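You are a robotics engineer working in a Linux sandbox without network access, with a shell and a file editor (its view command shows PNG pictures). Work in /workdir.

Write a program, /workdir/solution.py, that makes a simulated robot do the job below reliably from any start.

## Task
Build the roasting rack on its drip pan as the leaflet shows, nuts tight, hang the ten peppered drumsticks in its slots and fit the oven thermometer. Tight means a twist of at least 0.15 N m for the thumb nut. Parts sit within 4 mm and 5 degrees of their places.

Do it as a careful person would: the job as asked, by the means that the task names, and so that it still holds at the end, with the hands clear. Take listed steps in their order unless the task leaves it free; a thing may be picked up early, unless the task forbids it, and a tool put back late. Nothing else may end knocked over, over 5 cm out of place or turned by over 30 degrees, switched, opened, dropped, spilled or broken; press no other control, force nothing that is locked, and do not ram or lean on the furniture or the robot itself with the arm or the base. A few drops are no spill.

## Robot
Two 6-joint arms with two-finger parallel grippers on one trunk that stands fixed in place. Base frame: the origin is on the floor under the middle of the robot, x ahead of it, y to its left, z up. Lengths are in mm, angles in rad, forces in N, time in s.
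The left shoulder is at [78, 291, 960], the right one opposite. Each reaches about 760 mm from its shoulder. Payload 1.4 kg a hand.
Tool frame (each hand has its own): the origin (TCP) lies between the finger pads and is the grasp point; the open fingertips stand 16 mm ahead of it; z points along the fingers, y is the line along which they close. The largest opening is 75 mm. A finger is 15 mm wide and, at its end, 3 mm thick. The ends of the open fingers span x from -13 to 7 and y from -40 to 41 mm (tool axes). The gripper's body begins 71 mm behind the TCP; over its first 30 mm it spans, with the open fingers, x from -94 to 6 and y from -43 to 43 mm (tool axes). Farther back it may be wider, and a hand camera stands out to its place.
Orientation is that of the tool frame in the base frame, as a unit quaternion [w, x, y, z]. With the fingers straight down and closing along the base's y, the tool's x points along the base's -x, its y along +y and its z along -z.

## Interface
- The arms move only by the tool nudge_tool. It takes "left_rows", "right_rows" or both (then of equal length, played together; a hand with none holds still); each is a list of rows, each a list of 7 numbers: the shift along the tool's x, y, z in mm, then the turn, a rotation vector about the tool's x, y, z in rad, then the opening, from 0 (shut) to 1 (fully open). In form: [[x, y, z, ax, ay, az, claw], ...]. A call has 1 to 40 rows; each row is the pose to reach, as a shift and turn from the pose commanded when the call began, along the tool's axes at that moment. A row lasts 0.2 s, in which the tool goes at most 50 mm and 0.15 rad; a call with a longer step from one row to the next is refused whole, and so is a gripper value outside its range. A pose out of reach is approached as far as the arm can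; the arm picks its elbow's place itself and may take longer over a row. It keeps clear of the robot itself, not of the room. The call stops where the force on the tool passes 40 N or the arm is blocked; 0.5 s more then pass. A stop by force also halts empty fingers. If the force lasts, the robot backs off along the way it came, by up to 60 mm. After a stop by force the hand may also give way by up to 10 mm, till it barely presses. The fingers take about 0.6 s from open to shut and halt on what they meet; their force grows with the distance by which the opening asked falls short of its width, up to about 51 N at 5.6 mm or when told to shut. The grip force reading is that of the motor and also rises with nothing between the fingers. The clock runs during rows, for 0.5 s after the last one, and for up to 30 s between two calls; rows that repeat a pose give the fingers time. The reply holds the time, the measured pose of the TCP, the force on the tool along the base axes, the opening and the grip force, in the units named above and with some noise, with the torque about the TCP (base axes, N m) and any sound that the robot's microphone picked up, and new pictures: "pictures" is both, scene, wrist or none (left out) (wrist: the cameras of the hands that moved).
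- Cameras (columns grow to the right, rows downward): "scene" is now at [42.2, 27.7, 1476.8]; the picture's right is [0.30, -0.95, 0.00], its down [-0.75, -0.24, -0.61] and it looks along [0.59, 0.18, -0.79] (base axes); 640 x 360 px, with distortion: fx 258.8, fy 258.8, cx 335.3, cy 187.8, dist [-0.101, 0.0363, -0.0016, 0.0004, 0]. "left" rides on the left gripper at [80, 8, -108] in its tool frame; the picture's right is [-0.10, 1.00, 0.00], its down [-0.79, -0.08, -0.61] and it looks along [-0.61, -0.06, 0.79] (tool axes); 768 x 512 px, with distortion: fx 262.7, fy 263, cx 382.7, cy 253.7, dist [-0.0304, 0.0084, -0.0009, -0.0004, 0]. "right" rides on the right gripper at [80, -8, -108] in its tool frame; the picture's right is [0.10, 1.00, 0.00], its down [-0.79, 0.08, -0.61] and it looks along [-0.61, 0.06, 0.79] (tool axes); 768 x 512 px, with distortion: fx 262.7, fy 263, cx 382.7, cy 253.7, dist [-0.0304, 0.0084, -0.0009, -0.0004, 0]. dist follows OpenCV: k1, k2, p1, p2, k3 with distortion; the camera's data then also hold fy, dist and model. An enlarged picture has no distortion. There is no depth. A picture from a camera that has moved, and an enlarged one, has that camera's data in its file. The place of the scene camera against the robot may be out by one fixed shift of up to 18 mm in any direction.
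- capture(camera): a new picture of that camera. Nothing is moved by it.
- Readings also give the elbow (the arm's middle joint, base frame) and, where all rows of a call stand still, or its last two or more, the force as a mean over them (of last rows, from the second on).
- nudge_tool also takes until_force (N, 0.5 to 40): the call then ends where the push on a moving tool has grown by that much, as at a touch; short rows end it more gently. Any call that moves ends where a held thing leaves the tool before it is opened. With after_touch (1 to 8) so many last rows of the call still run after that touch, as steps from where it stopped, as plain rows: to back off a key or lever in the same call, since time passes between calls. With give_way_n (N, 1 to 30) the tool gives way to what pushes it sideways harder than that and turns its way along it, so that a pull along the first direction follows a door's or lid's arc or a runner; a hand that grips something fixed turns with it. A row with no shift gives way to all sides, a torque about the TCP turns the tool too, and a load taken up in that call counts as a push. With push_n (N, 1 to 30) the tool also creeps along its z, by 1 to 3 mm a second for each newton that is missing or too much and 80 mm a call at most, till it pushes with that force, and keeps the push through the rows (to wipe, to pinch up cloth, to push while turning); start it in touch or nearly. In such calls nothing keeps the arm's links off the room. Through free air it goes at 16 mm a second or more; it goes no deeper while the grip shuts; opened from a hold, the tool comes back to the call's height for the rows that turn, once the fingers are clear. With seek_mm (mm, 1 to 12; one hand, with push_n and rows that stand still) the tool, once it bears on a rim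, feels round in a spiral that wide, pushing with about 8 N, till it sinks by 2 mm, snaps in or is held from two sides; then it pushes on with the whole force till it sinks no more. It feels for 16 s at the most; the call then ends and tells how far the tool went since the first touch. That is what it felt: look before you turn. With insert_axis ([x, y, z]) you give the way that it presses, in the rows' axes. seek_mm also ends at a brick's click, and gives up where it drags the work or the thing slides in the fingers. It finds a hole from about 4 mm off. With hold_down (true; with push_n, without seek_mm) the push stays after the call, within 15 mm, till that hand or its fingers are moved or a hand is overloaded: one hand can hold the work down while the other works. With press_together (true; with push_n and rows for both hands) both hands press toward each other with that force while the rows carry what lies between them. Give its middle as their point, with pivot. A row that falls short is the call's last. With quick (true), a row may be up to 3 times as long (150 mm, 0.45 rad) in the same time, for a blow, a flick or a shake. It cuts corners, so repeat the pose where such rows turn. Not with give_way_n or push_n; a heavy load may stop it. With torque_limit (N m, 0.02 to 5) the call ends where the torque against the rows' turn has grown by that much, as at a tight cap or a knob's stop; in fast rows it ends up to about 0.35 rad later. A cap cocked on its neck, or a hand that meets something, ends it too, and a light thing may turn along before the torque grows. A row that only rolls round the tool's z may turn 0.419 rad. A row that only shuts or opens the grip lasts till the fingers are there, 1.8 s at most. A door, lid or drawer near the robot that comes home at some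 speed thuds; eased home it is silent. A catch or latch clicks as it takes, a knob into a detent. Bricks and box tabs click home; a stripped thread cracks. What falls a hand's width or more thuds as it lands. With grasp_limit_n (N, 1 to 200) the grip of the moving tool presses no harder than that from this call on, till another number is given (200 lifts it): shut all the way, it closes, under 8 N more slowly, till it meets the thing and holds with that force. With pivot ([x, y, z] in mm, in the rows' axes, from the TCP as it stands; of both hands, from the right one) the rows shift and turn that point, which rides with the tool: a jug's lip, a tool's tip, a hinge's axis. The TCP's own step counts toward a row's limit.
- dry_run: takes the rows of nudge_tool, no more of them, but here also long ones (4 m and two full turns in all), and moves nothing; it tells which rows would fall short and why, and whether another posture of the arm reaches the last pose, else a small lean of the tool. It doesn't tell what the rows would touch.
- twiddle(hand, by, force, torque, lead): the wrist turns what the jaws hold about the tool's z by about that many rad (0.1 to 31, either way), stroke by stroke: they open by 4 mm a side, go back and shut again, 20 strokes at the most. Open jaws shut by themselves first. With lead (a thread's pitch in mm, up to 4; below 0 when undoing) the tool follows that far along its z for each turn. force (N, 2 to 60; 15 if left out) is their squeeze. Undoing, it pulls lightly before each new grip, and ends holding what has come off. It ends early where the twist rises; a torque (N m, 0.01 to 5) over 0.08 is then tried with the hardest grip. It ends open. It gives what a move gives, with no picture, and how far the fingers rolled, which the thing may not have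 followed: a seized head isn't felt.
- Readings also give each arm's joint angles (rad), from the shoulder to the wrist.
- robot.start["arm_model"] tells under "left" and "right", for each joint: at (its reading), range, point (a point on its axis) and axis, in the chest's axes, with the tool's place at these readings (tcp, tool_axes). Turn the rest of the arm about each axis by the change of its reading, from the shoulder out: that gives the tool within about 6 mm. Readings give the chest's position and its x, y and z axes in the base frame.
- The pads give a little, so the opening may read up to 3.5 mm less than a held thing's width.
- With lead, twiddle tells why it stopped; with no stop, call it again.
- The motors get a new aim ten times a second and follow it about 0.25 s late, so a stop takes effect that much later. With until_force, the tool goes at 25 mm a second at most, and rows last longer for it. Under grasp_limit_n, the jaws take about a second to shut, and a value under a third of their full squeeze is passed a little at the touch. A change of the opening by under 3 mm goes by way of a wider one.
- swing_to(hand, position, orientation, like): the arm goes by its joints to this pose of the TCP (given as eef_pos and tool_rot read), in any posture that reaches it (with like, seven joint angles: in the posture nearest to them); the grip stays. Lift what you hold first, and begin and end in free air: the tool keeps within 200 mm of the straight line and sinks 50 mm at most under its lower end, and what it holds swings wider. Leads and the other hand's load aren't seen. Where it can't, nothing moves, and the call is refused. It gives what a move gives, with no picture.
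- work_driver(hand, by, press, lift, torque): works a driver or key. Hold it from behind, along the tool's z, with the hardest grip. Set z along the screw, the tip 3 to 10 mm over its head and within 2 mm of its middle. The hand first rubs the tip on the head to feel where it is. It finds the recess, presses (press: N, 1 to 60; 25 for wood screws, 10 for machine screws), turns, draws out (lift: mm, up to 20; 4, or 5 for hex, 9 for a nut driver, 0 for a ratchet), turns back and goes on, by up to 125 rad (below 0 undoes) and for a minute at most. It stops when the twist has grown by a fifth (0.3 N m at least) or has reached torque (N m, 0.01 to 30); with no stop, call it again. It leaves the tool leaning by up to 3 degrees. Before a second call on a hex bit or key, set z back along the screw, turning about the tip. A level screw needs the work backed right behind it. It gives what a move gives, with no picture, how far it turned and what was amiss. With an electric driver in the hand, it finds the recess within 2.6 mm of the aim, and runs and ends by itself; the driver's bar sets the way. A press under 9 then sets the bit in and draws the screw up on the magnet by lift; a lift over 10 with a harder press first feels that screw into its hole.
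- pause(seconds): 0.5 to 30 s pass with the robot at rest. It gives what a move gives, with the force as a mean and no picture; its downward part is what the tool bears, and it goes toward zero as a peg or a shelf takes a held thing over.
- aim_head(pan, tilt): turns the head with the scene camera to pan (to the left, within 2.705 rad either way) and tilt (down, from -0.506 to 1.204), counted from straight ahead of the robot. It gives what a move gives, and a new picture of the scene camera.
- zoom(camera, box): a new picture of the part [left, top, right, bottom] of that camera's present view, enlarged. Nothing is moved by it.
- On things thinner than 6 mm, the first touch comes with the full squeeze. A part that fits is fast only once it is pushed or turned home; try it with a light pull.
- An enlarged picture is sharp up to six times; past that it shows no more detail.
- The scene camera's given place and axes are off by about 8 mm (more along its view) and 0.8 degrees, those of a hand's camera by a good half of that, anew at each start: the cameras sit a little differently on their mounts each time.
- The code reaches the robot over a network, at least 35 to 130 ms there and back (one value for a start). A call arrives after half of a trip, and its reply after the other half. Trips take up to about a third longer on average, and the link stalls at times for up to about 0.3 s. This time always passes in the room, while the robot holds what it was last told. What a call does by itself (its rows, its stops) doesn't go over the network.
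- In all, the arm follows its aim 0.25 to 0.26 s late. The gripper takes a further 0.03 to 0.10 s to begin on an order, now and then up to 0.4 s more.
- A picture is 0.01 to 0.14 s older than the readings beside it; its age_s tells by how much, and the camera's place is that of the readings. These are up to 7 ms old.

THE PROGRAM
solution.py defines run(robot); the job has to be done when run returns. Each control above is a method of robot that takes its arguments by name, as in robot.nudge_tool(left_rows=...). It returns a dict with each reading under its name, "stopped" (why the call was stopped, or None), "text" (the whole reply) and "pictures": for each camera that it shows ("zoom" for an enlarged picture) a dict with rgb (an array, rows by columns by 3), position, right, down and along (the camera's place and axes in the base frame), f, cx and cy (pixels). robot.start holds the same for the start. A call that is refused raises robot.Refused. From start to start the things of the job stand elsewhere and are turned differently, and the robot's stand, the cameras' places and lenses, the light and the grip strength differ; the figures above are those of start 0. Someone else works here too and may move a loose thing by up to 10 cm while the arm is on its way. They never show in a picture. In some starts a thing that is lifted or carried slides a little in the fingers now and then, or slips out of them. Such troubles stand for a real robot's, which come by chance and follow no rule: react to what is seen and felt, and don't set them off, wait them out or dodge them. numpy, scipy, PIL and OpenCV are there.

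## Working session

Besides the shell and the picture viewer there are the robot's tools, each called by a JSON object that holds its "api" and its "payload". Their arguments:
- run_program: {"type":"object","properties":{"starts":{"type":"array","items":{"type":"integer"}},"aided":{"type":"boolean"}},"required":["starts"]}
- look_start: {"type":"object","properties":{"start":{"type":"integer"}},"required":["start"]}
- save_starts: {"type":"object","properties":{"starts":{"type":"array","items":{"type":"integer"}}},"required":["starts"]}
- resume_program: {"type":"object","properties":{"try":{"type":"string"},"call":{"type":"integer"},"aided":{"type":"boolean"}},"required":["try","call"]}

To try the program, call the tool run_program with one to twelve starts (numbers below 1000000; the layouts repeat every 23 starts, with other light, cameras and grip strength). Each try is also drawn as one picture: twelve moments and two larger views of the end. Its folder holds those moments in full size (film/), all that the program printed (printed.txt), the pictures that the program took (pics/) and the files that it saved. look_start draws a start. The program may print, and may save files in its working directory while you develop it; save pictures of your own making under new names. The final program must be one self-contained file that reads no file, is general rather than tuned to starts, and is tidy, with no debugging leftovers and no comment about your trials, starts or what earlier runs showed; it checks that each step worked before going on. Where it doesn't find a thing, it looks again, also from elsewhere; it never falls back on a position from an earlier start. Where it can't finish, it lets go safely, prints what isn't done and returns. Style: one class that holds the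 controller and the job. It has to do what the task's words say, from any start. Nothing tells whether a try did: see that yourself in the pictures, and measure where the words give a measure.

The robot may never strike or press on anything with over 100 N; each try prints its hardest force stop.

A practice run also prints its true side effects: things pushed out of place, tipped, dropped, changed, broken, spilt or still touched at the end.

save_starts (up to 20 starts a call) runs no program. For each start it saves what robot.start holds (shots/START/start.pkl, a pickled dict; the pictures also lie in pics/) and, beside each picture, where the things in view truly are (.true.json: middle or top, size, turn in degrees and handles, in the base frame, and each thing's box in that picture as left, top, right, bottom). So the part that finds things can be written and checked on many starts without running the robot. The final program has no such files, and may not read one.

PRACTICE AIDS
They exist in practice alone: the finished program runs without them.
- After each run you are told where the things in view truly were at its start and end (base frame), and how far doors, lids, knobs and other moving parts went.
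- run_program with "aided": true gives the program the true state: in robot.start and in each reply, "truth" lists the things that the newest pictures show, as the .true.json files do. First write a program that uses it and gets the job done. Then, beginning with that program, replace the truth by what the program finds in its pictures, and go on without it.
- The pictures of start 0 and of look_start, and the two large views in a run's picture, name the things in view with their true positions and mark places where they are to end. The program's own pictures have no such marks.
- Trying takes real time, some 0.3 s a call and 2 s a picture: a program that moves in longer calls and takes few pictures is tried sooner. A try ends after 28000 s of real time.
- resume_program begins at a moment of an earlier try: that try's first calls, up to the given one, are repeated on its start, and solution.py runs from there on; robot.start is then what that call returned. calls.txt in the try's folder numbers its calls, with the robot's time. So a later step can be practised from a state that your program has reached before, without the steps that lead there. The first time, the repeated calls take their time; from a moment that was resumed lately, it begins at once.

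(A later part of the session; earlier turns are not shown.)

```bash
cd /workdir/src; cat g_handle.py | head -c 29500
```

```text
    # Handling

    def backed_off(self, tools, distance):
        """Tool poses drawn back, half along the fingers and half upward."""
        return shifted(tools, distance * unit(UP - tools[..., :3, 2]))

    def standing_off(self, hand, tool):
        """The tool pose drawn back so far that the hand is well clear of everything, if it can be."""
        tools = self.backed_off(tool, np.array([[50], [65], [80], [95]]))
        joints, gaps = self.solve(hand, tools), np.full(len(tools), -np.inf)
        reached = self.margin(hand, joints) > 0.04
        if reached.any():
            gaps[reached] = self.clearance(hand, joints[reached], self.boxes(), self.arms[hand].opening)
        return tools[np.argmax(np.minimum(gaps, 14))]

    def awkwardness(self, tools):
        """The camera has to look down on the work, and level jaws are best."""
        return 30 * np.maximum(tools[..., 2, :3] @ CAMERA_AXIS + 0.4, 0) ** 2 + 2 * np.abs(tools[..., 2, 1])

    def hold_costs(self, kind, poses, skip=(), rise=32, taking=False):
        """For each pose of a part, and each hold of either hand: the cost of that hold, and the tool's pose."""
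        holds = kind.holds
        alike = poses[:, None] @ frame(axes=spin(2, np.arange(kind.alike) * 2 * np.pi / kind.alike))
        tools = alike[:, None] @ (holds.takes if taking else holds.tools)[:, None]
        widths = np.broadcast_to(holds.widths[:, None], tools.shape[:3])
        likely = (tools[..., 2, 2] < -0.1) & (np.abs(tools[..., 2, 1]) < 0.72) & np.isfinite(holds.costs)[:, None]
        boxes, results = self.boxes(skip=skip), []
        for hand in HANDS:
            costs = np.full(tools.shape[:3], np.inf)
            for k, width in zip(*grid(np.arange(len(poses)), np.unique(holds.widths))):
                chosen = likely[k] & (widths[k] == width)
                if chosen.any():
                    some = tools[k, chosen]
                    ways = np.stack([some, shifted(some, rise * UP), self.backed_off(some, 50)], 1)
                    hidden = ~in_sight(middle_of(kind, poses[k]), placed(ways[:, 2], [CAMERA_PLACE])[:, 0], boxes)
                    strain = self.strain(hand, ways, boxes, width + JAW_ROOM, least=0.3 if width < 5 else 2)
                    costs[k, chosen] = strain + self.awkwardness(some) + 3 * hidden
            best = costs.argmin(2)
            results.append((costs.min(2) + holds.costs / 2, np.take_along_axis(tools, best[..., None, None, None], 2)[:, :, 0]))
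        return [np.concatenate(each, 1) for each in zip(*results)]

    def slot_strain(self, hand, tools, goal, skip=()):
        ways = np.stack([shifted(tools, 7 * UP), shifted(tools, (0, 60 * np.sign(goal[1, 3]), 9)), self.backed_off(tools, 50)], 1)
        return self.strain(hand, ways, self.boxes(skip=skip), 28 + JAW_ROOM) + self.awkwardness(tools)

    def slot_costs(self, goal, skip):
        """The same for a drumstick in its slot. It swings in the fingers, so every hold leads to the hand's best pose."""
        heading, lean = grid(np.arange(0, 360, 7.5) * DEG, np.arange(0, 80, 10) * DEG)
        tools = knuckle_holds(knuckle_of(goal), heading, lean)
        costs = np.array([self.slot_strain(hand, tools, goal, skip) for hand in HANDS]) + 3 * np.abs(np.cos(heading))
        count = len(DRUMSTICK.holds.costs)
        return np.repeat(costs.min(1), count)[None], np.repeat(tools[costs.argmin(1)], count, 0)[None]

    def straightened(self, hand, goal, tool):
        """A tool pose at a slot, turned from this one, as far as there is room, till the held drumstick hangs straight."""
        self.check_hold(hand)
        righting, shares = np.cross((tool @ self.arms[hand].hold)[:3, 2], UP), np.linspace(0, 1, 9)
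        tools = np.array([self.carrying(hand, goal, nudged(tool, np.r_[0, 0, 0, share * righting])) for share in shares])
        return tools[np.argmin(self.slot_strain(hand, tools, goal) + (righting @ righting) * ((1 - shares) / 0.035) ** 2)]

    def stops(self, kind, goal):
        """Poses in which a part can be set down, away from a goal."""
        if kind is LEG:
            return np.array([socket for socket in SOCKETS if np.linalg.norm(socket - goal) > 10
                             and not self.occupant(LEG, socket) and not self.occupant(LEG, socket, fitted=False)])
        if kind not in (NUT, THERMOMETER):
            return ()
        spots = np.vstack([self.ground((-120, -520), (121, -519), 30), self.ground((-120, -390), (121, 391), 30)])
        spots = spots[spots[:, 2] < PAN_FLOOR]
        spots = spots[distances(spots + 12 * UP, self.boxes(skip=("ground", "robot"))) > (40 if kind is NUT else 70)]
        for spot, gap in [(goal[:3, 3], 170)] + [(spot, 55) for _, spot in self.vain_spots]:
            spots = spots[np.linalg.norm(spots - spot, axis=1) > gap]
        chosen = []
        for hand, out in zip(*grid(HANDS, (260, 360, 460))) if len(spots) else ():
            reach = np.linalg.norm(spots[:, :2] - self.shoulder(hand)[:2, 3], axis=1)
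            chosen.append(np.argmin(np.abs(reach - out) + 0.15 * np.abs(spots[:, 1]) + 500 * (spots[:, 1] * MIRROR[hand] > 0)))
        poses = [posed(kind, spot + height * UP, spin(2, heading * DEG) @ spin(1, tilt * DEG))
                 for spot in spots[sorted(set(chosen))] for tilt, height, headings in kind.rests[:3]
                 for heading in range(0, 360, 30 if tilt % 180 else 360)]
        return np.array(poses + [frame((x, 0, PLATE_TOP)) for x in (-100, -55, 55) if kind is NUT and self.plate_boxes()])

    def next_move(self, kind, goal):
        """The first move that takes a part to a goal.

        Where no one hold serves well all the way, the part is set down at stops and taken anew."""
        astray = self.occupant(kind, goal, fitted=False)
        parts, skip = ([astray], (astray,)) if astray else (self.known(kind), ())
        if not parts:
            raise Trouble("no %s is in sight" % kind.name)
        taking, tools = map(np.concatenate, zip(*(self.hold_costs(kind, part.pose[None], (part,), taking=True) for part in parts)))
        if kind is DRUMSTICK:
            (onward,), (ends,) = self.slot_costs(goal, skip)
            taking += [[20.0 * (part.pose[1, 3] * goal[1, 3] < 0)] for part in parts]
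            if astray:
                taking, tools = self.slot_costs(shifted(astray.pose, 3 * UP), skip)
        else:
            (onward,), (ends,) = self.hold_costs(kind, goal[None], skip, kind.depth + 14)
        places, final = np.repeat(goal[None], len(onward), 0), ~np.tile(kind.holds.aslant & (kind is DRUMSTICK and not astray), 2)
        stops = self.stops(kind, goal)
        if len(stops) and taking.min() + onward.min() + 2 * REGRASP_COST < (taking + onward).min():
            costs, halts = self.hold_costs(kind, stops, rise=45 if kind is LEG else 32)
            # A part that is set down a step or two off its resting tilt settles by itself.
            runs, offsets = np.arange(len(onward)).reshape(-1, 36), np.array([0] if kind is LEG else [0, 1, -1, 2, -2])
            steps, askew = np.array([np.roll(runs, offset, 1).ravel() for offset in offsets]), 3 * offsets[:, None] ** 2
            for _ in range(3):
                setting = costs[:, steps] + askew + (costs + onward).min(1)[:, None, None] + REGRASP_COST
                stop, step = np.divmod(setting.reshape(-1, len(onward)).argmin(0), len(offsets))
                better = np.flatnonzero(setting.min((0, 1)) < onward)
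                onward[better], places[better], final[better] = setting.min((0, 1))[better], stops[stop[better]], False
                ends[better] = halts[stop[better], steps[step[better], better]]
        which, best = divmod(np.argmin(taking + onward), len(onward))
        if taking[which, best] + onward[best] == np.inf:
            return self.clearing_move(parts)
        return planned(parts[which], best, tools[which, best], ends[best], places[best], final[best])

    def move_aside(self, part, place):
        """A move that takes a small loose part away from a place, if there is one."""
        stops = self.stops(part.kind, place)
        if len(stops):
            (taking,), (tools,) = self.hold_costs(part.kind, part.pose[None], (part,), taking=True)
            costs, halts = self.hold_costs(part.kind, stops)
            stop, best = divmod(np.argmin(costs + taking), len(taking))
            if costs[stop, best] + taking[best] < np.inf:
                return planned(part, best, tools[best], halts[stop, best], stops[stop], False)
        return None

    def clearing_move(self, blocked):
        """A move that takes a small loose part out of the way of one of these parts."""
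        for part in blocked:
            for other in self.known(THERMOMETER) + self.known(NUT):
                near = other is not part and np.linalg.norm(middle_of(other.kind, other.pose) - part.pose[:3, 3]) < 140
                move = near and self.move_aside(other, part.pose)
                if move:
                    return move
        for part in blocked:
            self.give_up(part)
        raise Trouble("no %s is within reach" % blocked[0].kind.name)

    def lift_way(self, move, pose):
        """Tool poses that lift a part off its pose. A drumstick is drawn up over its thick end till it hangs,
        with the hand leaning a little less than it will at the slot."""
        hand, kind, tool = move.hand, move.part.kind, self.tool(move.hand)
        if kind is not DRUMSTICK or pose[2, 2] > 0.7:
            return self.reachable(hand, shifted(tool, np.linspace(0, kind.lift, kind.lift // 8 + 2)[:, None] * UP))
        knuckle = knuckle_of(pose)
        inward, outward = unit((self.shoulder(hand)[:3, 3] - knuckle) * [1, 1, 0]), unit(pose[:3, 2] * [-1, -1, 0])
        pull, aside, lean = grid((0, 30, 60, 90), np.arange(-30, 31, 15) * DEG, np.arange(-10, 60, 10) * DEG)
        ends = knuckle_holds(knuckle + 75 * outward + 162 * UP + pull[:, None] * inward, heading_of(tool) + aside, lean)
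        changes = np.array([difference(end, tool) for end in ends])
        ways = np.array([[nudged(tool, change * share ** np.array([1.6, 1.6, 1, 1, 1, 1])) for share in np.linspace(0, 1, 17)]
                         for change in changes])
        costs = self.strain(hand, ways[:, 4::2], self.boxes(), 28, least=0.5)
        costs += pull / 40 + 2 * np.abs(aside) + 4 * np.abs(lean + 0.12 - lean_of(move.end))
        if costs.min() == np.inf:
            raise Trouble("there is no room to lift a drumstick")
        return ways[costs.argmin()]

    def pick_up(self, move):
        """Takes a part as planned; False if it turns out to lie elsewhere."""
        hand, part, kind = move.hand, move.part, move.part.kind
        arm, before = self.arms[hand], part.pose
        self.park(but=hand)
        arm.opening = move.width + JAW_ROOM
        self.travel(hand, self.standing_off(hand, move.tool))
        if not self.close_look(hand, part):
            return False
        grip = frame(move.height * UP)
        shift, (old, new) = (part.pose @ grip - before @ grip)[:3, 3], (before[:3, 2], part.pose[:3, 2])
        if np.linalg.norm(shift) > 10 or old @ new < np.cos(9 * DEG):
            return False
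        yaw = np.cross(old, new)[2] if abs(old[2]) < 0.9 else difference(part.pose, before)[5] * (kind.alike < 8)
        tool = nudged(move.tool, np.r_[shift * [1, 1, 1 if kind is NUT else 0.5], 0, 0, yaw])
        self.slide(hand, self.backed_off(tool, 8), step=12)
        self.settle(hand, tool, 1.5)
        width = self.set_jaws(hand, 0, kind.squeeze)
        if not -4.5 < width - move.width < 3 or width < 0.4:
            self.forget([part] if width < 0.3 * move.width else [])
            raise Trouble("the fingers shut to %.1f mm on a %s" % (width, kind.name))
        # The pads centre the part and square it up.
        hold = inverse(self.tool(hand)) @ part.pose @ grip
        hold[1, 3] = 0
        squared = hold[1, :3] * (np.abs(hold[1, :3]) > 0.7 if kind is LEG or abs(hold[1, 2]) > 0.7 else [1, 1, 0])
        arm.hold = nudged(hold, np.r_[0, 0, 0, np.cross(hold[:3, :3] @ squared, [0, 1, 0])]) @ inverse(grip)
        arm.source, part.pose = part.pose, None
        try:
            arm.lifted = self.lift_way(move, arm.source)
        except Trouble:
            part.pose = arm.source
            raise
        arm.part, arm.grip_width = part, width
        self.follow(hand, self.solve(hand, arm.lifted))
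        self.check_grip(hand)
        return True

    def check_grip(self, hand):
        arm = self.arms[hand]
        if arm.width < 0.6 * arm.grip_width:
            kind = arm.part.kind
            self.forget([arm.part])
            arm.part, self.obstacles["fallen back"] = None, part_boxes(kind, arm.source)
            raise Trouble("a %s slipped out of the fingers" % kind.name)

    def carrying(self, hand, place, tool):
        """The tool pose, near this one, that puts the held part at a place."""
        arm = self.arms[hand]
        if arm.part.kind is DRUMSTICK:
            return shifted(tool, knuckle_of(place) - knuckle_of(tool @ arm.hold))
        sector = 2 * np.pi / arm.part.kind.alike
        about = (inverse(place) @ tool @ arm.hold)[:2, :2]
        about = np.arctan2(about[1, 0] - about[0, 1], about[0, 0] + about[1, 1])
        about = about if sector < 0.5 else np.round(about / sector) * sector
        return place @ frame(axes=spin(2, about)) @ inverse(arm.hold)

    def let_go(self, hand, pose, fitted=False):
        """Opens the fingers, with the arm's push taken off first, and draws the hand back. Returns the part."""
        arm = self.arms[hand]
        self.slide(hand, self.tool(hand), learn=0)
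        part, arm.part = arm.part, None
        part.pose, part.fitted = pose, fitted
        self.draw_back(hand)
        return part

    def draw_back(self, hand):
        arm = self.arms[hand]
        if arm.opening == 0:
            self.set_jaws(hand, arm.width + JAW_ROOM, 200)
        tool = self.tool(hand)
        length = np.linalg.norm(self.standing_off(hand, tool) - tool)
        way = self.backed_off(tool, np.r_[0, 4, np.arange(14, length, 14), length][:, None])
        self.follow(hand, self.solve(hand, self.reachable(hand, way)))

    def set_down(self, hand, tool, place):
        self.travel(hand, shifted(tool, 25 * UP))
        self.check_grip(hand)
        self.look(hand)
        self.slide(hand, shifted(tool, -3 * UP), step=4, learn=0)
        self.let_go(hand, place)

    def hovering(self, hand, place, tool, variety):
        """A tool pose from which the held part and its place show side by side."""
        kind, tool = self.arms[hand].part.kind, self.carrying(hand, place, tool)
        inward, across = -unit(place[:3, 3] * [1, 1, 0]), unit(tool[:3, 1] * [1, 1, 0])
        aside = np.copysign(26, across @ inward) * across + 20 * (inward - across * (across @ inward))
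        share, gap = grid((0, 0.5, 1) if kind is LEG else (0,), np.linspace(8, kind.hover, 6))
        tools = shifted(tool, share[:, None] * aside + (kind.depth + gap[:, None]) * UP)
        joints = self.solve(hand, tools)
        free = self.margin(hand, joints) > 0.03
        free[free] = self.clearance(hand, joints[free], self.boxes(), self.arms[hand].width) > 3
        return tools[np.argmax(free * (gap + 30 * share + variety * self.random.random(len(gap))))]

    def sink(self, hand, tool, depth):
        """From just over the mouth, lowers the held part as long as it gives way. If it is stopped early, it is lifted out again."""
        arm = self.arms[hand]
        place = tool @ arm.hold
        levels = [depth + 4, *np.linspace(depth - 7, -6, int(depth / 22) + 2)]
        for start, end, step, lag in zip(levels, levels[1:], (2.5, 5, 5, 5, 5), (3.6, 9, 9, 9, 9)):
            self.plumb(hand, tool, start, end, step)
            self.check_grip(hand)
            height = (self.held(hand) - place)[2, 3]
            if height > end + lag:
                break
        sunk = height < min(depth / 2, 13)
        if sunk and arm.part.kind is NUT:
            self.check_hold(hand)
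            *aside, height = (self.held(hand) - place)[:3, 3]
            sunk = height < 0.6 * depth and np.hypot(*aside) < 3.2
        if not sunk:
            self.plumb(hand, tool, end, depth + 7, 7)
        return sunk

    def mate(self, hand, place, tool):
        """Lowers the held part into or over its place; where it is stopped at the mouth, it is lifted and tried elsewhere."""
        arm, depth, misses = self.arms[hand], self.arms[hand].part.kind.depth, []
        for attempt in range(arm.part.kind.tries):
            self.travel(hand, self.hovering(hand, place, tool, 20 * attempt))
            tip = arm.hold[:3, 3]
            view = self.check_hold(hand)
            misses = misses if np.linalg.norm(arm.hold[:3, 3] - tip) < 2 else []
            seat = self.sight_mouth(hand, view, place)
            self.glide(hand, shifted(self.carrying(hand, seat, tool), (depth + 9) * UP))
            for _ in range(4):
                guess = best_guess(self.random, seat[:3, 3] - view.pose[:3, 3], np.zeros((1, 3)), misses)
                tool = self.carrying(hand, nudged(seat, guess), tool)
                self.settle(hand, shifted(tool, (depth + 4) * UP), 0.6, [arm.hold[:3, 3]], height=0.25)
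                misses.append([(self.held(hand) - seat)[:2, 3]])
                if self.sink(hand, tool, depth):
                    return
        raise Trouble("a %s does not go into its place" % arm.part.kind.name)

    def bring(self, kind, goal):
        """Picks up a part with a hold that serves at the goal; returns the hand and the tool's pose there."""
        for _ in range(10):
            move = self.next_move(kind, goal)
            if not self.pick_up(move):
                continue
            if move.final:
                return move.hand, move.end
            if move.part.kind is LEG:
                self.mate(move.hand, move.place, move.end)
                self.let_go(move.hand, move.place)
            elif move.part.kind is DRUMSTICK:
                self.lay_nearer(move.hand)
            else:
                self.set_down(move.hand, move.end, move.place)
        raise Trouble("a %s cannot be got into a hold that serves" % kind.name)

    def put_back(self, hand):
        """Returns the held part to where it was taken from."""
        arm = self.arms[hand]
        self.check_grip(hand)
        if arm.part.kind is LEG and arm.source[2, 2] > 0.9:
            self.mate(hand, arm.source, arm.lifted[0])
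        else:
            self.glide(hand, arm.lifted[-1])
            self.follow(hand, self.solve(hand, arm.lifted[::-1]), learn=0)
        self.let_go(hand, arm.source)

    def lay_nearer(self, hand):
        """Lays a drumstick that the jaws could only take aslant beside the pan, where they can take it square."""
        arm, side = self.arms[hand], -MIRROR[hand]
        x, y = grid(np.arange(-130, 71, 20), (146, 175, 205))
        yaw = -side * np.pi / 2 - np.arctan2(arm.source[1, 2], arm.source[0, 2])
        motions = frame(np.c_[x, side * y, np.full(len(x), MAT_TOP + 14)], spin(2, yaw)) @ frame(-knuckle_of(arm.source))
        costs = self.strain(hand, motions[:, None] @ arm.lifted[::4], self.boxes(), 28 + JAW_ROOM, least=0.5) + np.hypot(x + 20, y - 146) / 60
        balls = part_balls(DRUMSTICK, arm.source)
        costs[(distances(placed(motions, balls[:, :3]), self.boxes(skip=("ground",))) - balls[:, 3]).min(1) < 12] = np.inf
        if costs.min() == np.inf:
            raise Trouble("there is no room to lay a drumstick down")
        arm.source, arm.lifted = motions[costs.argmin()] @ arm.source, motions[costs.argmin()] @ arm.lifted
        self.put_back(hand)

    def recover(self):
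        """Gets both hands empty and clear of the work."""
        for hand, arm in self.arms.items():
            arm.spurned.append(arm.aim)
            for _ in range(2):
                with suppress(*self.troubles):
                    if arm.part is not None:
                        self.put_back(hand)
            if arm.part is not None:
                self.forget([arm.part])
                arm.part = None
            with suppress(*self.troubles):
                if arm.opening == 0 or self.clearance(hand, self.joints(hand), self.boxes(), arm.width) < 10:
                    self.draw_back(hand)
        with suppress(*self.troubles):
            self.park()
            if "pan" in self.obstacles and "unexplored" not in self.obstacles:
                self.survey(RACK)
        self.obstacles.pop("fallen back", None)

    # Screwing

    def stroke_plan(self, nut, seat):
        """The hand, its lean and the two headings of the longest clockwise stroke round a nut on its stud."""
        plans = []
        for hand, lean in zip(*grid(HANDS, np.arange(0, 70, 10) * DEG)):
            way = seat[:3, 3] - self.shoulder(hand)[:3, 3]
            headings = np.arctan2(way[1], way[0]) + np.arange(93, -94, -3) * DEG
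            ways = shifted(nut_holds(seat, headings, lean)[:, None], np.array([[4], [12]]) * UP)
            free = np.isfinite(self.strain(hand, ways, self.boxes(skip=(nut,)), NUT_OPENING, least=3))
            free &= self.margin(hand, self.solve(hand, ways)).min(1) > 0.12
            plans += [Record(hand=str(hand), seat=seat, drift=np.zeros(3), lean=lean, step=0.24 if lean else 0.4,
                             first=headings[start], last=headings[end - 1])
                      for start, end in np.flatnonzero(np.diff(np.r_[0, free, 0])).reshape(-1, 2) if end > start + 5]
        if not plans:
            raise Trouble("no hand can turn a nut")
        return max(plans, key=lambda plan: plan.first - plan.last - 0.8 * plan.lean)

    def go_round(self, plan, start, end, step, **options):
        """Swings the tool round a nut from one heading to another."""
        headings = start + (end - start) * eased(int(abs(end - start) / step) + 1)
        self.follow(plan.hand, self.solve(plan.hand, nut_holds(shifted(plan.seat, plan.drift), headings, plan.lean)), **options)

    def follow_nut(self, plan, nut, angle):
        """After a stroke by this angle: counts it, and takes the middle of the strokes toward where the nut has drawn the hand."""
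        if not 18 < self.arms[plan.hand].width < 28:
            raise Trouble("the fingers miss a nut")
        nut.pose = shifted(nut.pose, (0.08 - angle) / (2 * np.pi) * THREAD_PITCH * UP)
        drawn = placed(self.tool(plan.hand), [(-2, 0, 9)])[0] - plan.seat[:3, 3]
        plan.drift = np.clip(plan.drift + 0.4 * (drawn - plan.drift) * [1, 1, 0], -4, 4)

    def swing_back(self, plan):
        here = plan.first + (heading_of(self.tool(plan.hand)) - plan.first + 1.5 * np.pi) % (2 * np.pi) - 1.5 * np.pi
        self.go_round(plan, here, plan.first, plan.step, quick=True, opening=NUT_OPENING, grasp_limit_n=200)

    def run_down(self, plan, nut):
        """Turns a nut down till it is nearly seated, in quick strokes with a grip that would slip on a seated one."""
        while True:
            angle = min(plan.first - plan.last, (nut.pose[2, 3] - PLATE_TOP - LAST_THREAD) / THREAD_PITCH * 2 * np.pi)
            if angle < 0.25:
                return
            try:
                self.go_round(plan, plan.first, plan.first - angle, plan.step, learn=0, quick=True, opening=0, grasp_limit_n=RUNNING_SQUEEZE)
            except Trouble:
                return self.swing_back(plan)
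            self.follow_nut(plan, nut, angle)
            self.swing_back(plan)

    def test_stroke(self, plan, nut, idle=None):
        """A slow stroke, which gives the twist read at each of its steps.

        Without the twists of an idle stroke it is idle itself; with them it grips, and ends once the nut resists."""
        hand, twists = plan.hand, []
        headings = np.linspace(plan.first, max(plan.last, plan.first - 1.3), 4)
        self.settle(hand, nut_holds(shifted(plan.seat, plan.drift), plan.first, plan.lean), 1.5, tries=2)
        if idle is not None:
            self.set_jaws(hand, 0, TESTING_SQUEEZE)
        for k, (start, end) in enumerate(zip(headings, headings[1:])):
            self.go_round(plan, start, end, 0.13, learn=0)
            twists.append(self.arms[hand].torque[2])
            if idle is not None and twists[k] > idle[k] + TIGHT_TWIST:
                break
        if idle is not None:
            self.follow_nut(plan, nut, plan.first - end)
        self.swing_back(plan)
        return np.array(twists)

    def tighten(self, nut, seat):
        """Runs a nut down its stud, and turns it on until, twice in a row, it resists a twist well over the one asked for."""
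        plan = self.stroke_plan(nut, seat)
        hand, start = plan.hand, nut_holds(seat, plan.first, plan.lean)
        self.park(but=hand)
        self.arms[hand].opening = NUT_OPENING
        self.travel(hand, self.backed_off(start, 32))
        self.look(hand)
        self.slide(hand, shifted(start, 6 * UP), step=8)
        idle, resisted = self.test_stroke(plan, nut), 0
        while resisted < 2 and nut.pose[2, 3] > PLATE_TOP - 2 * THREAD_PITCH:
            if not resisted:
                self.run_down(plan, nut)
            twists = self.test_stroke(plan, nut, idle)
            resisted = resisted + 1 if twists[-1] > idle[len(twists) - 1] + TIGHT_TWIST else 0
        nut.pose, nut.tight = seat, resisted == 2
        self.draw_back(hand)
        height = self.confirm(nut, seat).pose[2, 3] - PLATE_TOP
        if height > 3 or not nut.tight:
            # A nut that is still high and turns freely has not caught the thread, and is put on anew.
            nut.pose, nut.fitted, nut.tight = shifted(seat, height * UP), nut.tight or height < 4.5, False
            raise Trouble("a nut does not come tight")
```

```bash
cd /workdir/src; cat d_arm.py
```

```text
class Trouble(Exception):
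    """A step that did not work."""


class RackBuilder:
    def __init__(self, robot):
        self.robot, self.troubles = robot, (Trouble, robot.Refused)
        self.random = np.random.default_rng(1)
        self.site = self.mat = self.leaflet = self.head_error = np.eye(4)
        self.gains = {camera: np.ones(3) for camera in HANDS + ("scene",)}
        self.obstacles = {}
        self.parts, self.vain_spots = [], []
        self.arms = {hand: Record(errors=ERROR_PRIOR[0].copy(), covariance=np.diag(ERROR_PRIOR[1] ** 2),
                                  opening=FULL_OPENING, direction=np.zeros(6), trim=np.zeros((2, 6)), seen_at=None,
                                  in_step=True, aim=np.eye(4), spurned=[], part=None, hold=None, grip_width=None,
                                  source=None, lifted=None) for hand in HANDS}
        self.note(robot.start)
        for hand, arm in self.arms.items():
            arm.command = arm.read
            arm.mount = inverse(arm.read) @ camera_pose(robot.start["pictures"][hand])

    # The arms' readings, and where the arms truly are

    def call(self, control, **arguments):
        return self.note(getattr(self.robot, control)(**arguments))

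    def note(self, reply):
        for hand, arm in self.arms.items():
            if hand + "_eef_pos" in reply:
                axes = Rotation.from_quat(np.roll(reply[hand + "_tool_rot"], -1)).as_matrix()
                arm.read = frame(reply[hand + "_eef_pos"], axes)
                arm.width = reply[hand + "_gripper_width"]
                arm.force, arm.torque = np.array(reply[hand + "_ft_force"]), np.array(reply[hand + "_wrist_torque"])
        return reply

    def load(self, hand):
        part = self.arms[hand].part
        return 0.0 if part is None else part.kind.weight

    def held(self, hand, tools=None):
        """The held part's pose, now or at these tool poses."""
        arm = self.arms[hand]
        tools = self.tool(hand) if tools is None else tools
        return hanging(knuckle_of(tools @ arm.hold), tools[..., :3, 1]) if arm.part.kind is DRUMSTICK else tools @ arm.hold

    def motor_joints(self, hand):
        return joints_for(shifted(self.arms[hand].read, -SHOULDER[hand]))

    def lead(self, hand):
        """How far each joint's command is ahead of the joint."""
        return joints_for(shifted(self.arms[hand].command, -SHOULDER[hand])) - self.motor_joints(hand)

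    def joint_errors(self, hand, joints, lead, errors=None):
        errors = self.arms[hand].errors if errors is None else errors
        offset, sag, slack, lag, passing = errors[:30].reshape(5, 6)
        torques = gravity_torques(joints, self.load(hand))
        return offset + passing + sag * torques + slack * np.tanh(torques / 0.1) + lag * np.tanh(lead / 0.003)

    def joints(self, hand, errors=None):
        joints = self.motor_joints(hand)
        return joints + self.joint_errors(hand, joints, self.lead(hand), errors)

    def shoulder(self, hand, errors=None):
        errors = self.arms[hand].errors if errors is None else errors
        return inverse(self.site) @ frame(SHOULDER[hand] + errors[SHOULDER_SHIFT])

    def tool(self, hand, errors=None):
        return self.shoulder(hand, errors) @ link_frames(self.joints(hand, errors))[-1]

    def camera(self, hand, errors=None):
        errors = self.arms[hand].errors if errors is None else errors
        return self.tool(hand, errors) @ nudged(self.arms[hand].mount, errors[MOUNT])

    def solve(self, hand, poses):
        return joints_for(inverse(self.shoulder(hand)) @ poses)

    def margin(self, hand, joints):
        return np.minimum(joint_margin(joints), joint_margin(joints - self.arms[hand].errors[:6]))

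    def reachable(self, hand, way):
        """A way from where the tool is, as far as the arm can follow it."""
        margins = self.margin(hand, self.solve(hand, way))
        return way[np.cumprod(margins >= min(0.02, margins[0])).astype(bool)]

    # Planning

    def boxes(self, skip=()):
        """The things around, without the fixtures of these names and without these parts."""
        boxes = [each for name, group in self.obstacles.items() if name not in skip for each in group]
        for part in self.parts:
            if part.pose is not None and not any(part is other for other in skip):
                boxes += part_boxes(part.kind, part.pose)
        return boxes

    def clearance(self, hand, joints, boxes, opening, graded=False):
        """For each set of joint angles: the least gap between the boxes and the arm with its load.

        Graded, the load is left out, and a gap counts for less the farther it is from the fingertips."""
        frames, part = self.shoulder(hand) @ np.array(link_frames(joints)), self.arms[hand].part
        groups = [(frames[link], balls) for link, balls in ARM_BALLS + ((6, gripper_balls(hand, opening)),)]
        if part is not None and not graded:
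            groups.append((self.held(hand, frames[6]), part_balls(part.kind, np.eye(4))))
        centres = np.concatenate([placed(poses, balls[:, :3]) for poses, balls in groups], -2)
        gaps = distances(centres, boxes) - np.concatenate([balls[:, 3] for _, balls in groups])
        if graded:
            gaps /= 1 + np.minimum(np.linalg.norm(centres - placed(frames[6], [(0, 0, 12)]), axis=-1), 200) / 70
        return gaps.min(-1)

    def strain(self, hand, ways, boxes, opening, least=2.0):
        """How tight each way, a stack of tool poses, is for the arm; infinite where it cannot be taken.

        A way that begins near a pose at which the arm has just met with trouble counts as tighter."""
        joints = self.solve(hand, ways)
        margin = self.margin(hand, joints).min(-1)
        room = np.where(margin > 0.07, 8.0, -1)
        for k in range(ways.shape[1]):
            left = np.flatnonzero(room > least)
            for some in np.array_split(left, len(left) // 500 + 1) if len(left) else ():
                room[some] = np.minimum(room[some], self.clearance(hand, joints[some, k], boxes, opening, graded=True))
        awkward = 0.25 * np.abs(joints[:, 0, 4:]).sum(1) + 2 * np.exp(-np.maximum(margin, 0) / 0.12)
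        for pose in self.arms[hand].spurned:
            awkward += 4 * np.exp(-((((ways[:, 0] - pose) / [0.4, 0.4, 0.4, 150]) ** 2).sum((1, 2))))
        return np.where(room > least, 6 / np.maximum(room, 0.5) + awkward, np.inf)

    def route(self, hand, goal, gap=16):
        """Corner points, as joint angles, of a way to the goal that keeps this gap, or a narrow one if it must."""
        lever = np.array([450, 450, 400, 250, 170, 110])
        ends = np.array([self.joints(hand), goal])
        around = self.boxes(), max(self.arms[hand].opening, self.arms[hand].width)
        tightness = self.clearance(hand, ends, *around) - 1.5

        def free(joints):
            away = np.linalg.norm((joints[:, None] - ends) * lever, axis=2)
            return self.clearance(hand, joints, *around) > np.minimum(gap, (tightness + gap / 270 * away).min(1))

        def passable(a, b):
            return free(np.linspace(a, b, int(np.linalg.norm((b - a) * lever) / 18) + 3)).all()

        if passable(*ends):
            return ends
        scatter = self.random.normal(size=(400, 6)) * self.random.choice([40, 80, 160], (400, 1)) / lever
        nodes = ends[0] + (ends[1] - ends[0]) * np.clip(self.random.uniform(-0.4, 1.4, (400, 1)), 0, 1) + scatter
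        tools = link_frames(np.linspace(*ends, 5))[-1]
        lifts = np.array([(back, up) for back in (0, 50) for up in (25, 50, 90, 130, 170, 220)])
        lifted = shifted(tools[:, None], lifts[:, 1:] * UP - lifts[:, :1] * tools[:, None, :3, 2])
        nodes = np.vstack([joints_for(lifted.reshape(-1, 4, 4)), nodes])
        nodes = nodes[self.margin(hand, nodes) > 0.07]
        nodes = np.vstack([ends, nodes[free(nodes)]])
        lengths = np.linalg.norm((nodes[:, None] - nodes) * lever, axis=2) + 40
        checked = set()
        for _ in range(400):
            previous = dijkstra(lengths, indices=1, return_predecessors=True)[1]
            way = [0]
            while way[-1] > 1 or len(way) == 1:
                way.append(previous[way[-1]])
            if way[-1] != 1:
                break
            for a, b in zip(way, way[1:]):
                if (a, b) not in checked and not passable(nodes[a], nodes[b]):
                    lengths[a, b] = lengths[b, a] = np.inf
                    break
                checked.add((a, b))
            else:
                return nodes[way]
        if gap > 6:
            return self.route(hand, goal, 6)
        raise Trouble("no free way for the %s arm" % hand)

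    # Moving

    def send(self, hand, commands, **options):
        """Plays commanded tool poses, given in the base frame."""
        arm = self.arms[hand]
        limit = np.array([48, 0.145]) * (3 if options.get("quick") else 1)
        poses = [arm.command]
        for pose in commands:
            step = np.linalg.norm(difference(pose, poses[-1]).reshape(2, 3), axis=1)
            poses.extend(between(poses[-1], pose, int((step / limit).max()) + 1))
        poses = np.array(poses[1:])
        while len(poses):
            relative = inverse(arm.command) @ poses[:40]
            turns = turn_of(relative[:, :3, :3])
            count = np.argmax(np.r_[np.linalg.norm(turns, axis=1) > 2.8, True])
            rows = np.c_[relative[:, :3, 3], turns, np.full(len(turns), arm.opening / FULL_OPENING)][:count]
            reply = self.call("nudge_tool", **{hand + "_rows": rows.tolist()}, **options)
            arm.command, poses = poses[count - 1], poses[count:]
            if reply["stopped"] or "short" in reply["text"]:
                arm.command, arm.in_step = arm.read, False
                raise Trouble("the %s arm was stopped: %s" % (hand, reply["stopped"] or "it cannot get there"))

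    def follow(self, hand, path, learn=0.3, opening=None, onward=False, **options):
        """Goes along true joint angles, leading each joint by its friction and its errors, and learns a share of its miss.

        An opening is set first. Onward, a joint is only turned round where the path itself turns it."""
        arm, load = self.arms[hand], self.load(hand)
        if np.isnan(path).any():
            raise Trouble("a way leaves the %s arm's reach" % hand)
        if not arm.in_step:
            self.get_in_step(hand)
        start = last = path[0] if onward else self.joints(hand)
        directions = []
        for joints in path:
            moving = np.abs(joints - last) > 4e-4
            arm.direction, last = np.where(moving, np.sign(joints - last), arm.direction), np.where(moving, joints, last)
            directions.append(arm.direction)
        directions = np.array(directions)
        motors = path - self.joint_errors(hand, path - arm.errors[:6], directions)
        motors += directions * friction_play(gravity_torques(motors, load)) + load_lead(motors, load)
        motors += np.where(directions > 0, arm.trim[1], arm.trim[0])
        commands = list(shifted(link_frames(motors)[-1], SHOULDER[hand]))
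        if opening not in (None, arm.opening):
            arm.opening, commands = opening, [arm.command] + commands
        self.send(hand, commands, **options)
        if learn and arm.in_step:
            miss = np.clip(path[-1] - self.joints(hand), -0.02, 0.02) * (np.abs(path - start).max(0) > 4e-4)
            arm.trim[(arm.direction > 0).astype(int), np.arange(6)] += learn * miss
            arm.trim = np.clip(arm.trim, -0.03, 0.03)

    def get_in_step(self, hand):
        """After a stop the commanded pose is unknown; this sets it anew."""
        arm = self.arms[hand]
        joints, sign = self.motor_joints(hand), MIRROR[hand]
        like = [sign * joints[0], joints[1], 0, joints[2], joints[3], sign * joints[4] + np.pi / 2, sign * joints[5]]
        pose = arm.read
        try:
            self.call("swing_to", hand=hand, position=pose[:3, 3].tolist(), like=[float(v) for v in like],
                      orientation=np.roll(Rotation.from_matrix(pose[:3, :3]).as_quat(), 1).tolist())
            arm.command, arm.in_step = pose, True
        except self.robot.Refused:
            arm.in_step = False

    def travel(self, hand, goal, pace=1.0):
        """Takes the tool to a pose, or the arm to joint angles, through free air."""
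        goal = goal if goal.ndim == 1 else self.solve(hand, goal)
        if self.margin(hand, goal) < 0.01:
            raise Trouble("a pose is out of the %s arm's reach" % hand)
        self.arms[hand].aim = self.shoulder(hand) @ link_frames(goal)[-1]
        corners, path = self.route(hand, goal), []
        for a, b in zip(corners, corners[1:]):
            tools = link_frames(np.linspace(a, b, 9))[-1]
            steps = np.array([np.linalg.norm(difference(*pair).reshape(2, 3), axis=1) for pair in zip(tools, tools[1:])])
            path.extend(a + (b - a) * eased(int(8 * (steps / [44, 0.13]).max() / pace) + 1)[:, None])
        self.follow(hand, np.array(path + path[-1:]))

    def glide(self, hand, goal):
        """Goes along a straight line if that is free, which keeps the jaws level."""
        joints = self.solve(hand, between(self.tool(hand), goal, 16))
        if self.margin(hand, joints).min() > 0.03 and self.clearance(hand, joints, self.boxes(), self.arms[hand].width).min() > 2:
            self.slide(hand, goal, step=24)
        else:
            self.travel(hand, goal, pace=0.6)

    def slide(self, hand, goal, step=12.0, learn=0.3):
        """Takes the tool along a straight line."""
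        start = self.tool(hand)
        length, angle = np.linalg.norm(difference(goal, start).reshape(2, 3), axis=1)
        path = self.solve(hand, between(start, goal, int(max(length, angle * 300) / step) + 1))
        if self.margin(hand, path)[-1] < 0:
            raise Trouble("a line leaves the %s arm's reach" % hand)
        self.follow(hand, np.vstack([path[0] + 0.7 * (self.joints(hand) - path[0]), path]), learn)

    def settle(self, hand, goal, tolerance, tips=((0, 0, 10),), tries=3, height=1.0):
        """Creeps down to a pose, each joint from one side only, until these points of the tool are where the goal has them."""
        end, above = self.solve(hand, shifted(goal, np.array([[0], [5]]) * UP))
        sides = np.where(np.abs(above - end) < 1e-5, -self.arms[hand].direction, np.sign(above - end))
        path = end + sides * np.maximum(np.abs(above - end), 0.007) * np.r_[1, np.linspace(1, 0, 9)][:, None]
        for _ in range(tries):
            self.follow(hand, path, learn=0.7)
            if np.linalg.norm((placed(goal, tips) - placed(self.tool(hand), tips)) * [1, 1, height], axis=1).max() < tolerance:
                break

    def plumb(self, hand, tool, start, end, step=2.5):
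        """Goes straight down or up from one height over a tool pose to another."""
        heights = np.linspace(start, end, int(abs(end - start) / step) + 2)
        self.follow(hand, self.solve(hand, shifted(tool, heights[:, None] * UP)), learn=0, onward=True)

    def set_jaws(self, hand, opening, force=None):
        """Opens the jaws to a width, or shuts them with a force; returns the width that they reach."""
        arm = self.arms[hand]
        arm.opening = float(np.clip(opening, 0, FULL_OPENING))
        self.send(hand, [arm.command], **({} if force is None else {"grasp_limit_n": force}))
        return arm.width

    def park(self, but=None):
        """Takes the arms out of the way, but for one."""
        for hand in HANDS:
            resting = np.array([-MIRROR[hand] * 1.1, -0.1, 1.55, 1.1, 0, 0])
            if hand != but and np.abs(self.joints(hand) - resting).max() > 0.15:
                self.travel(hand, resting)
```

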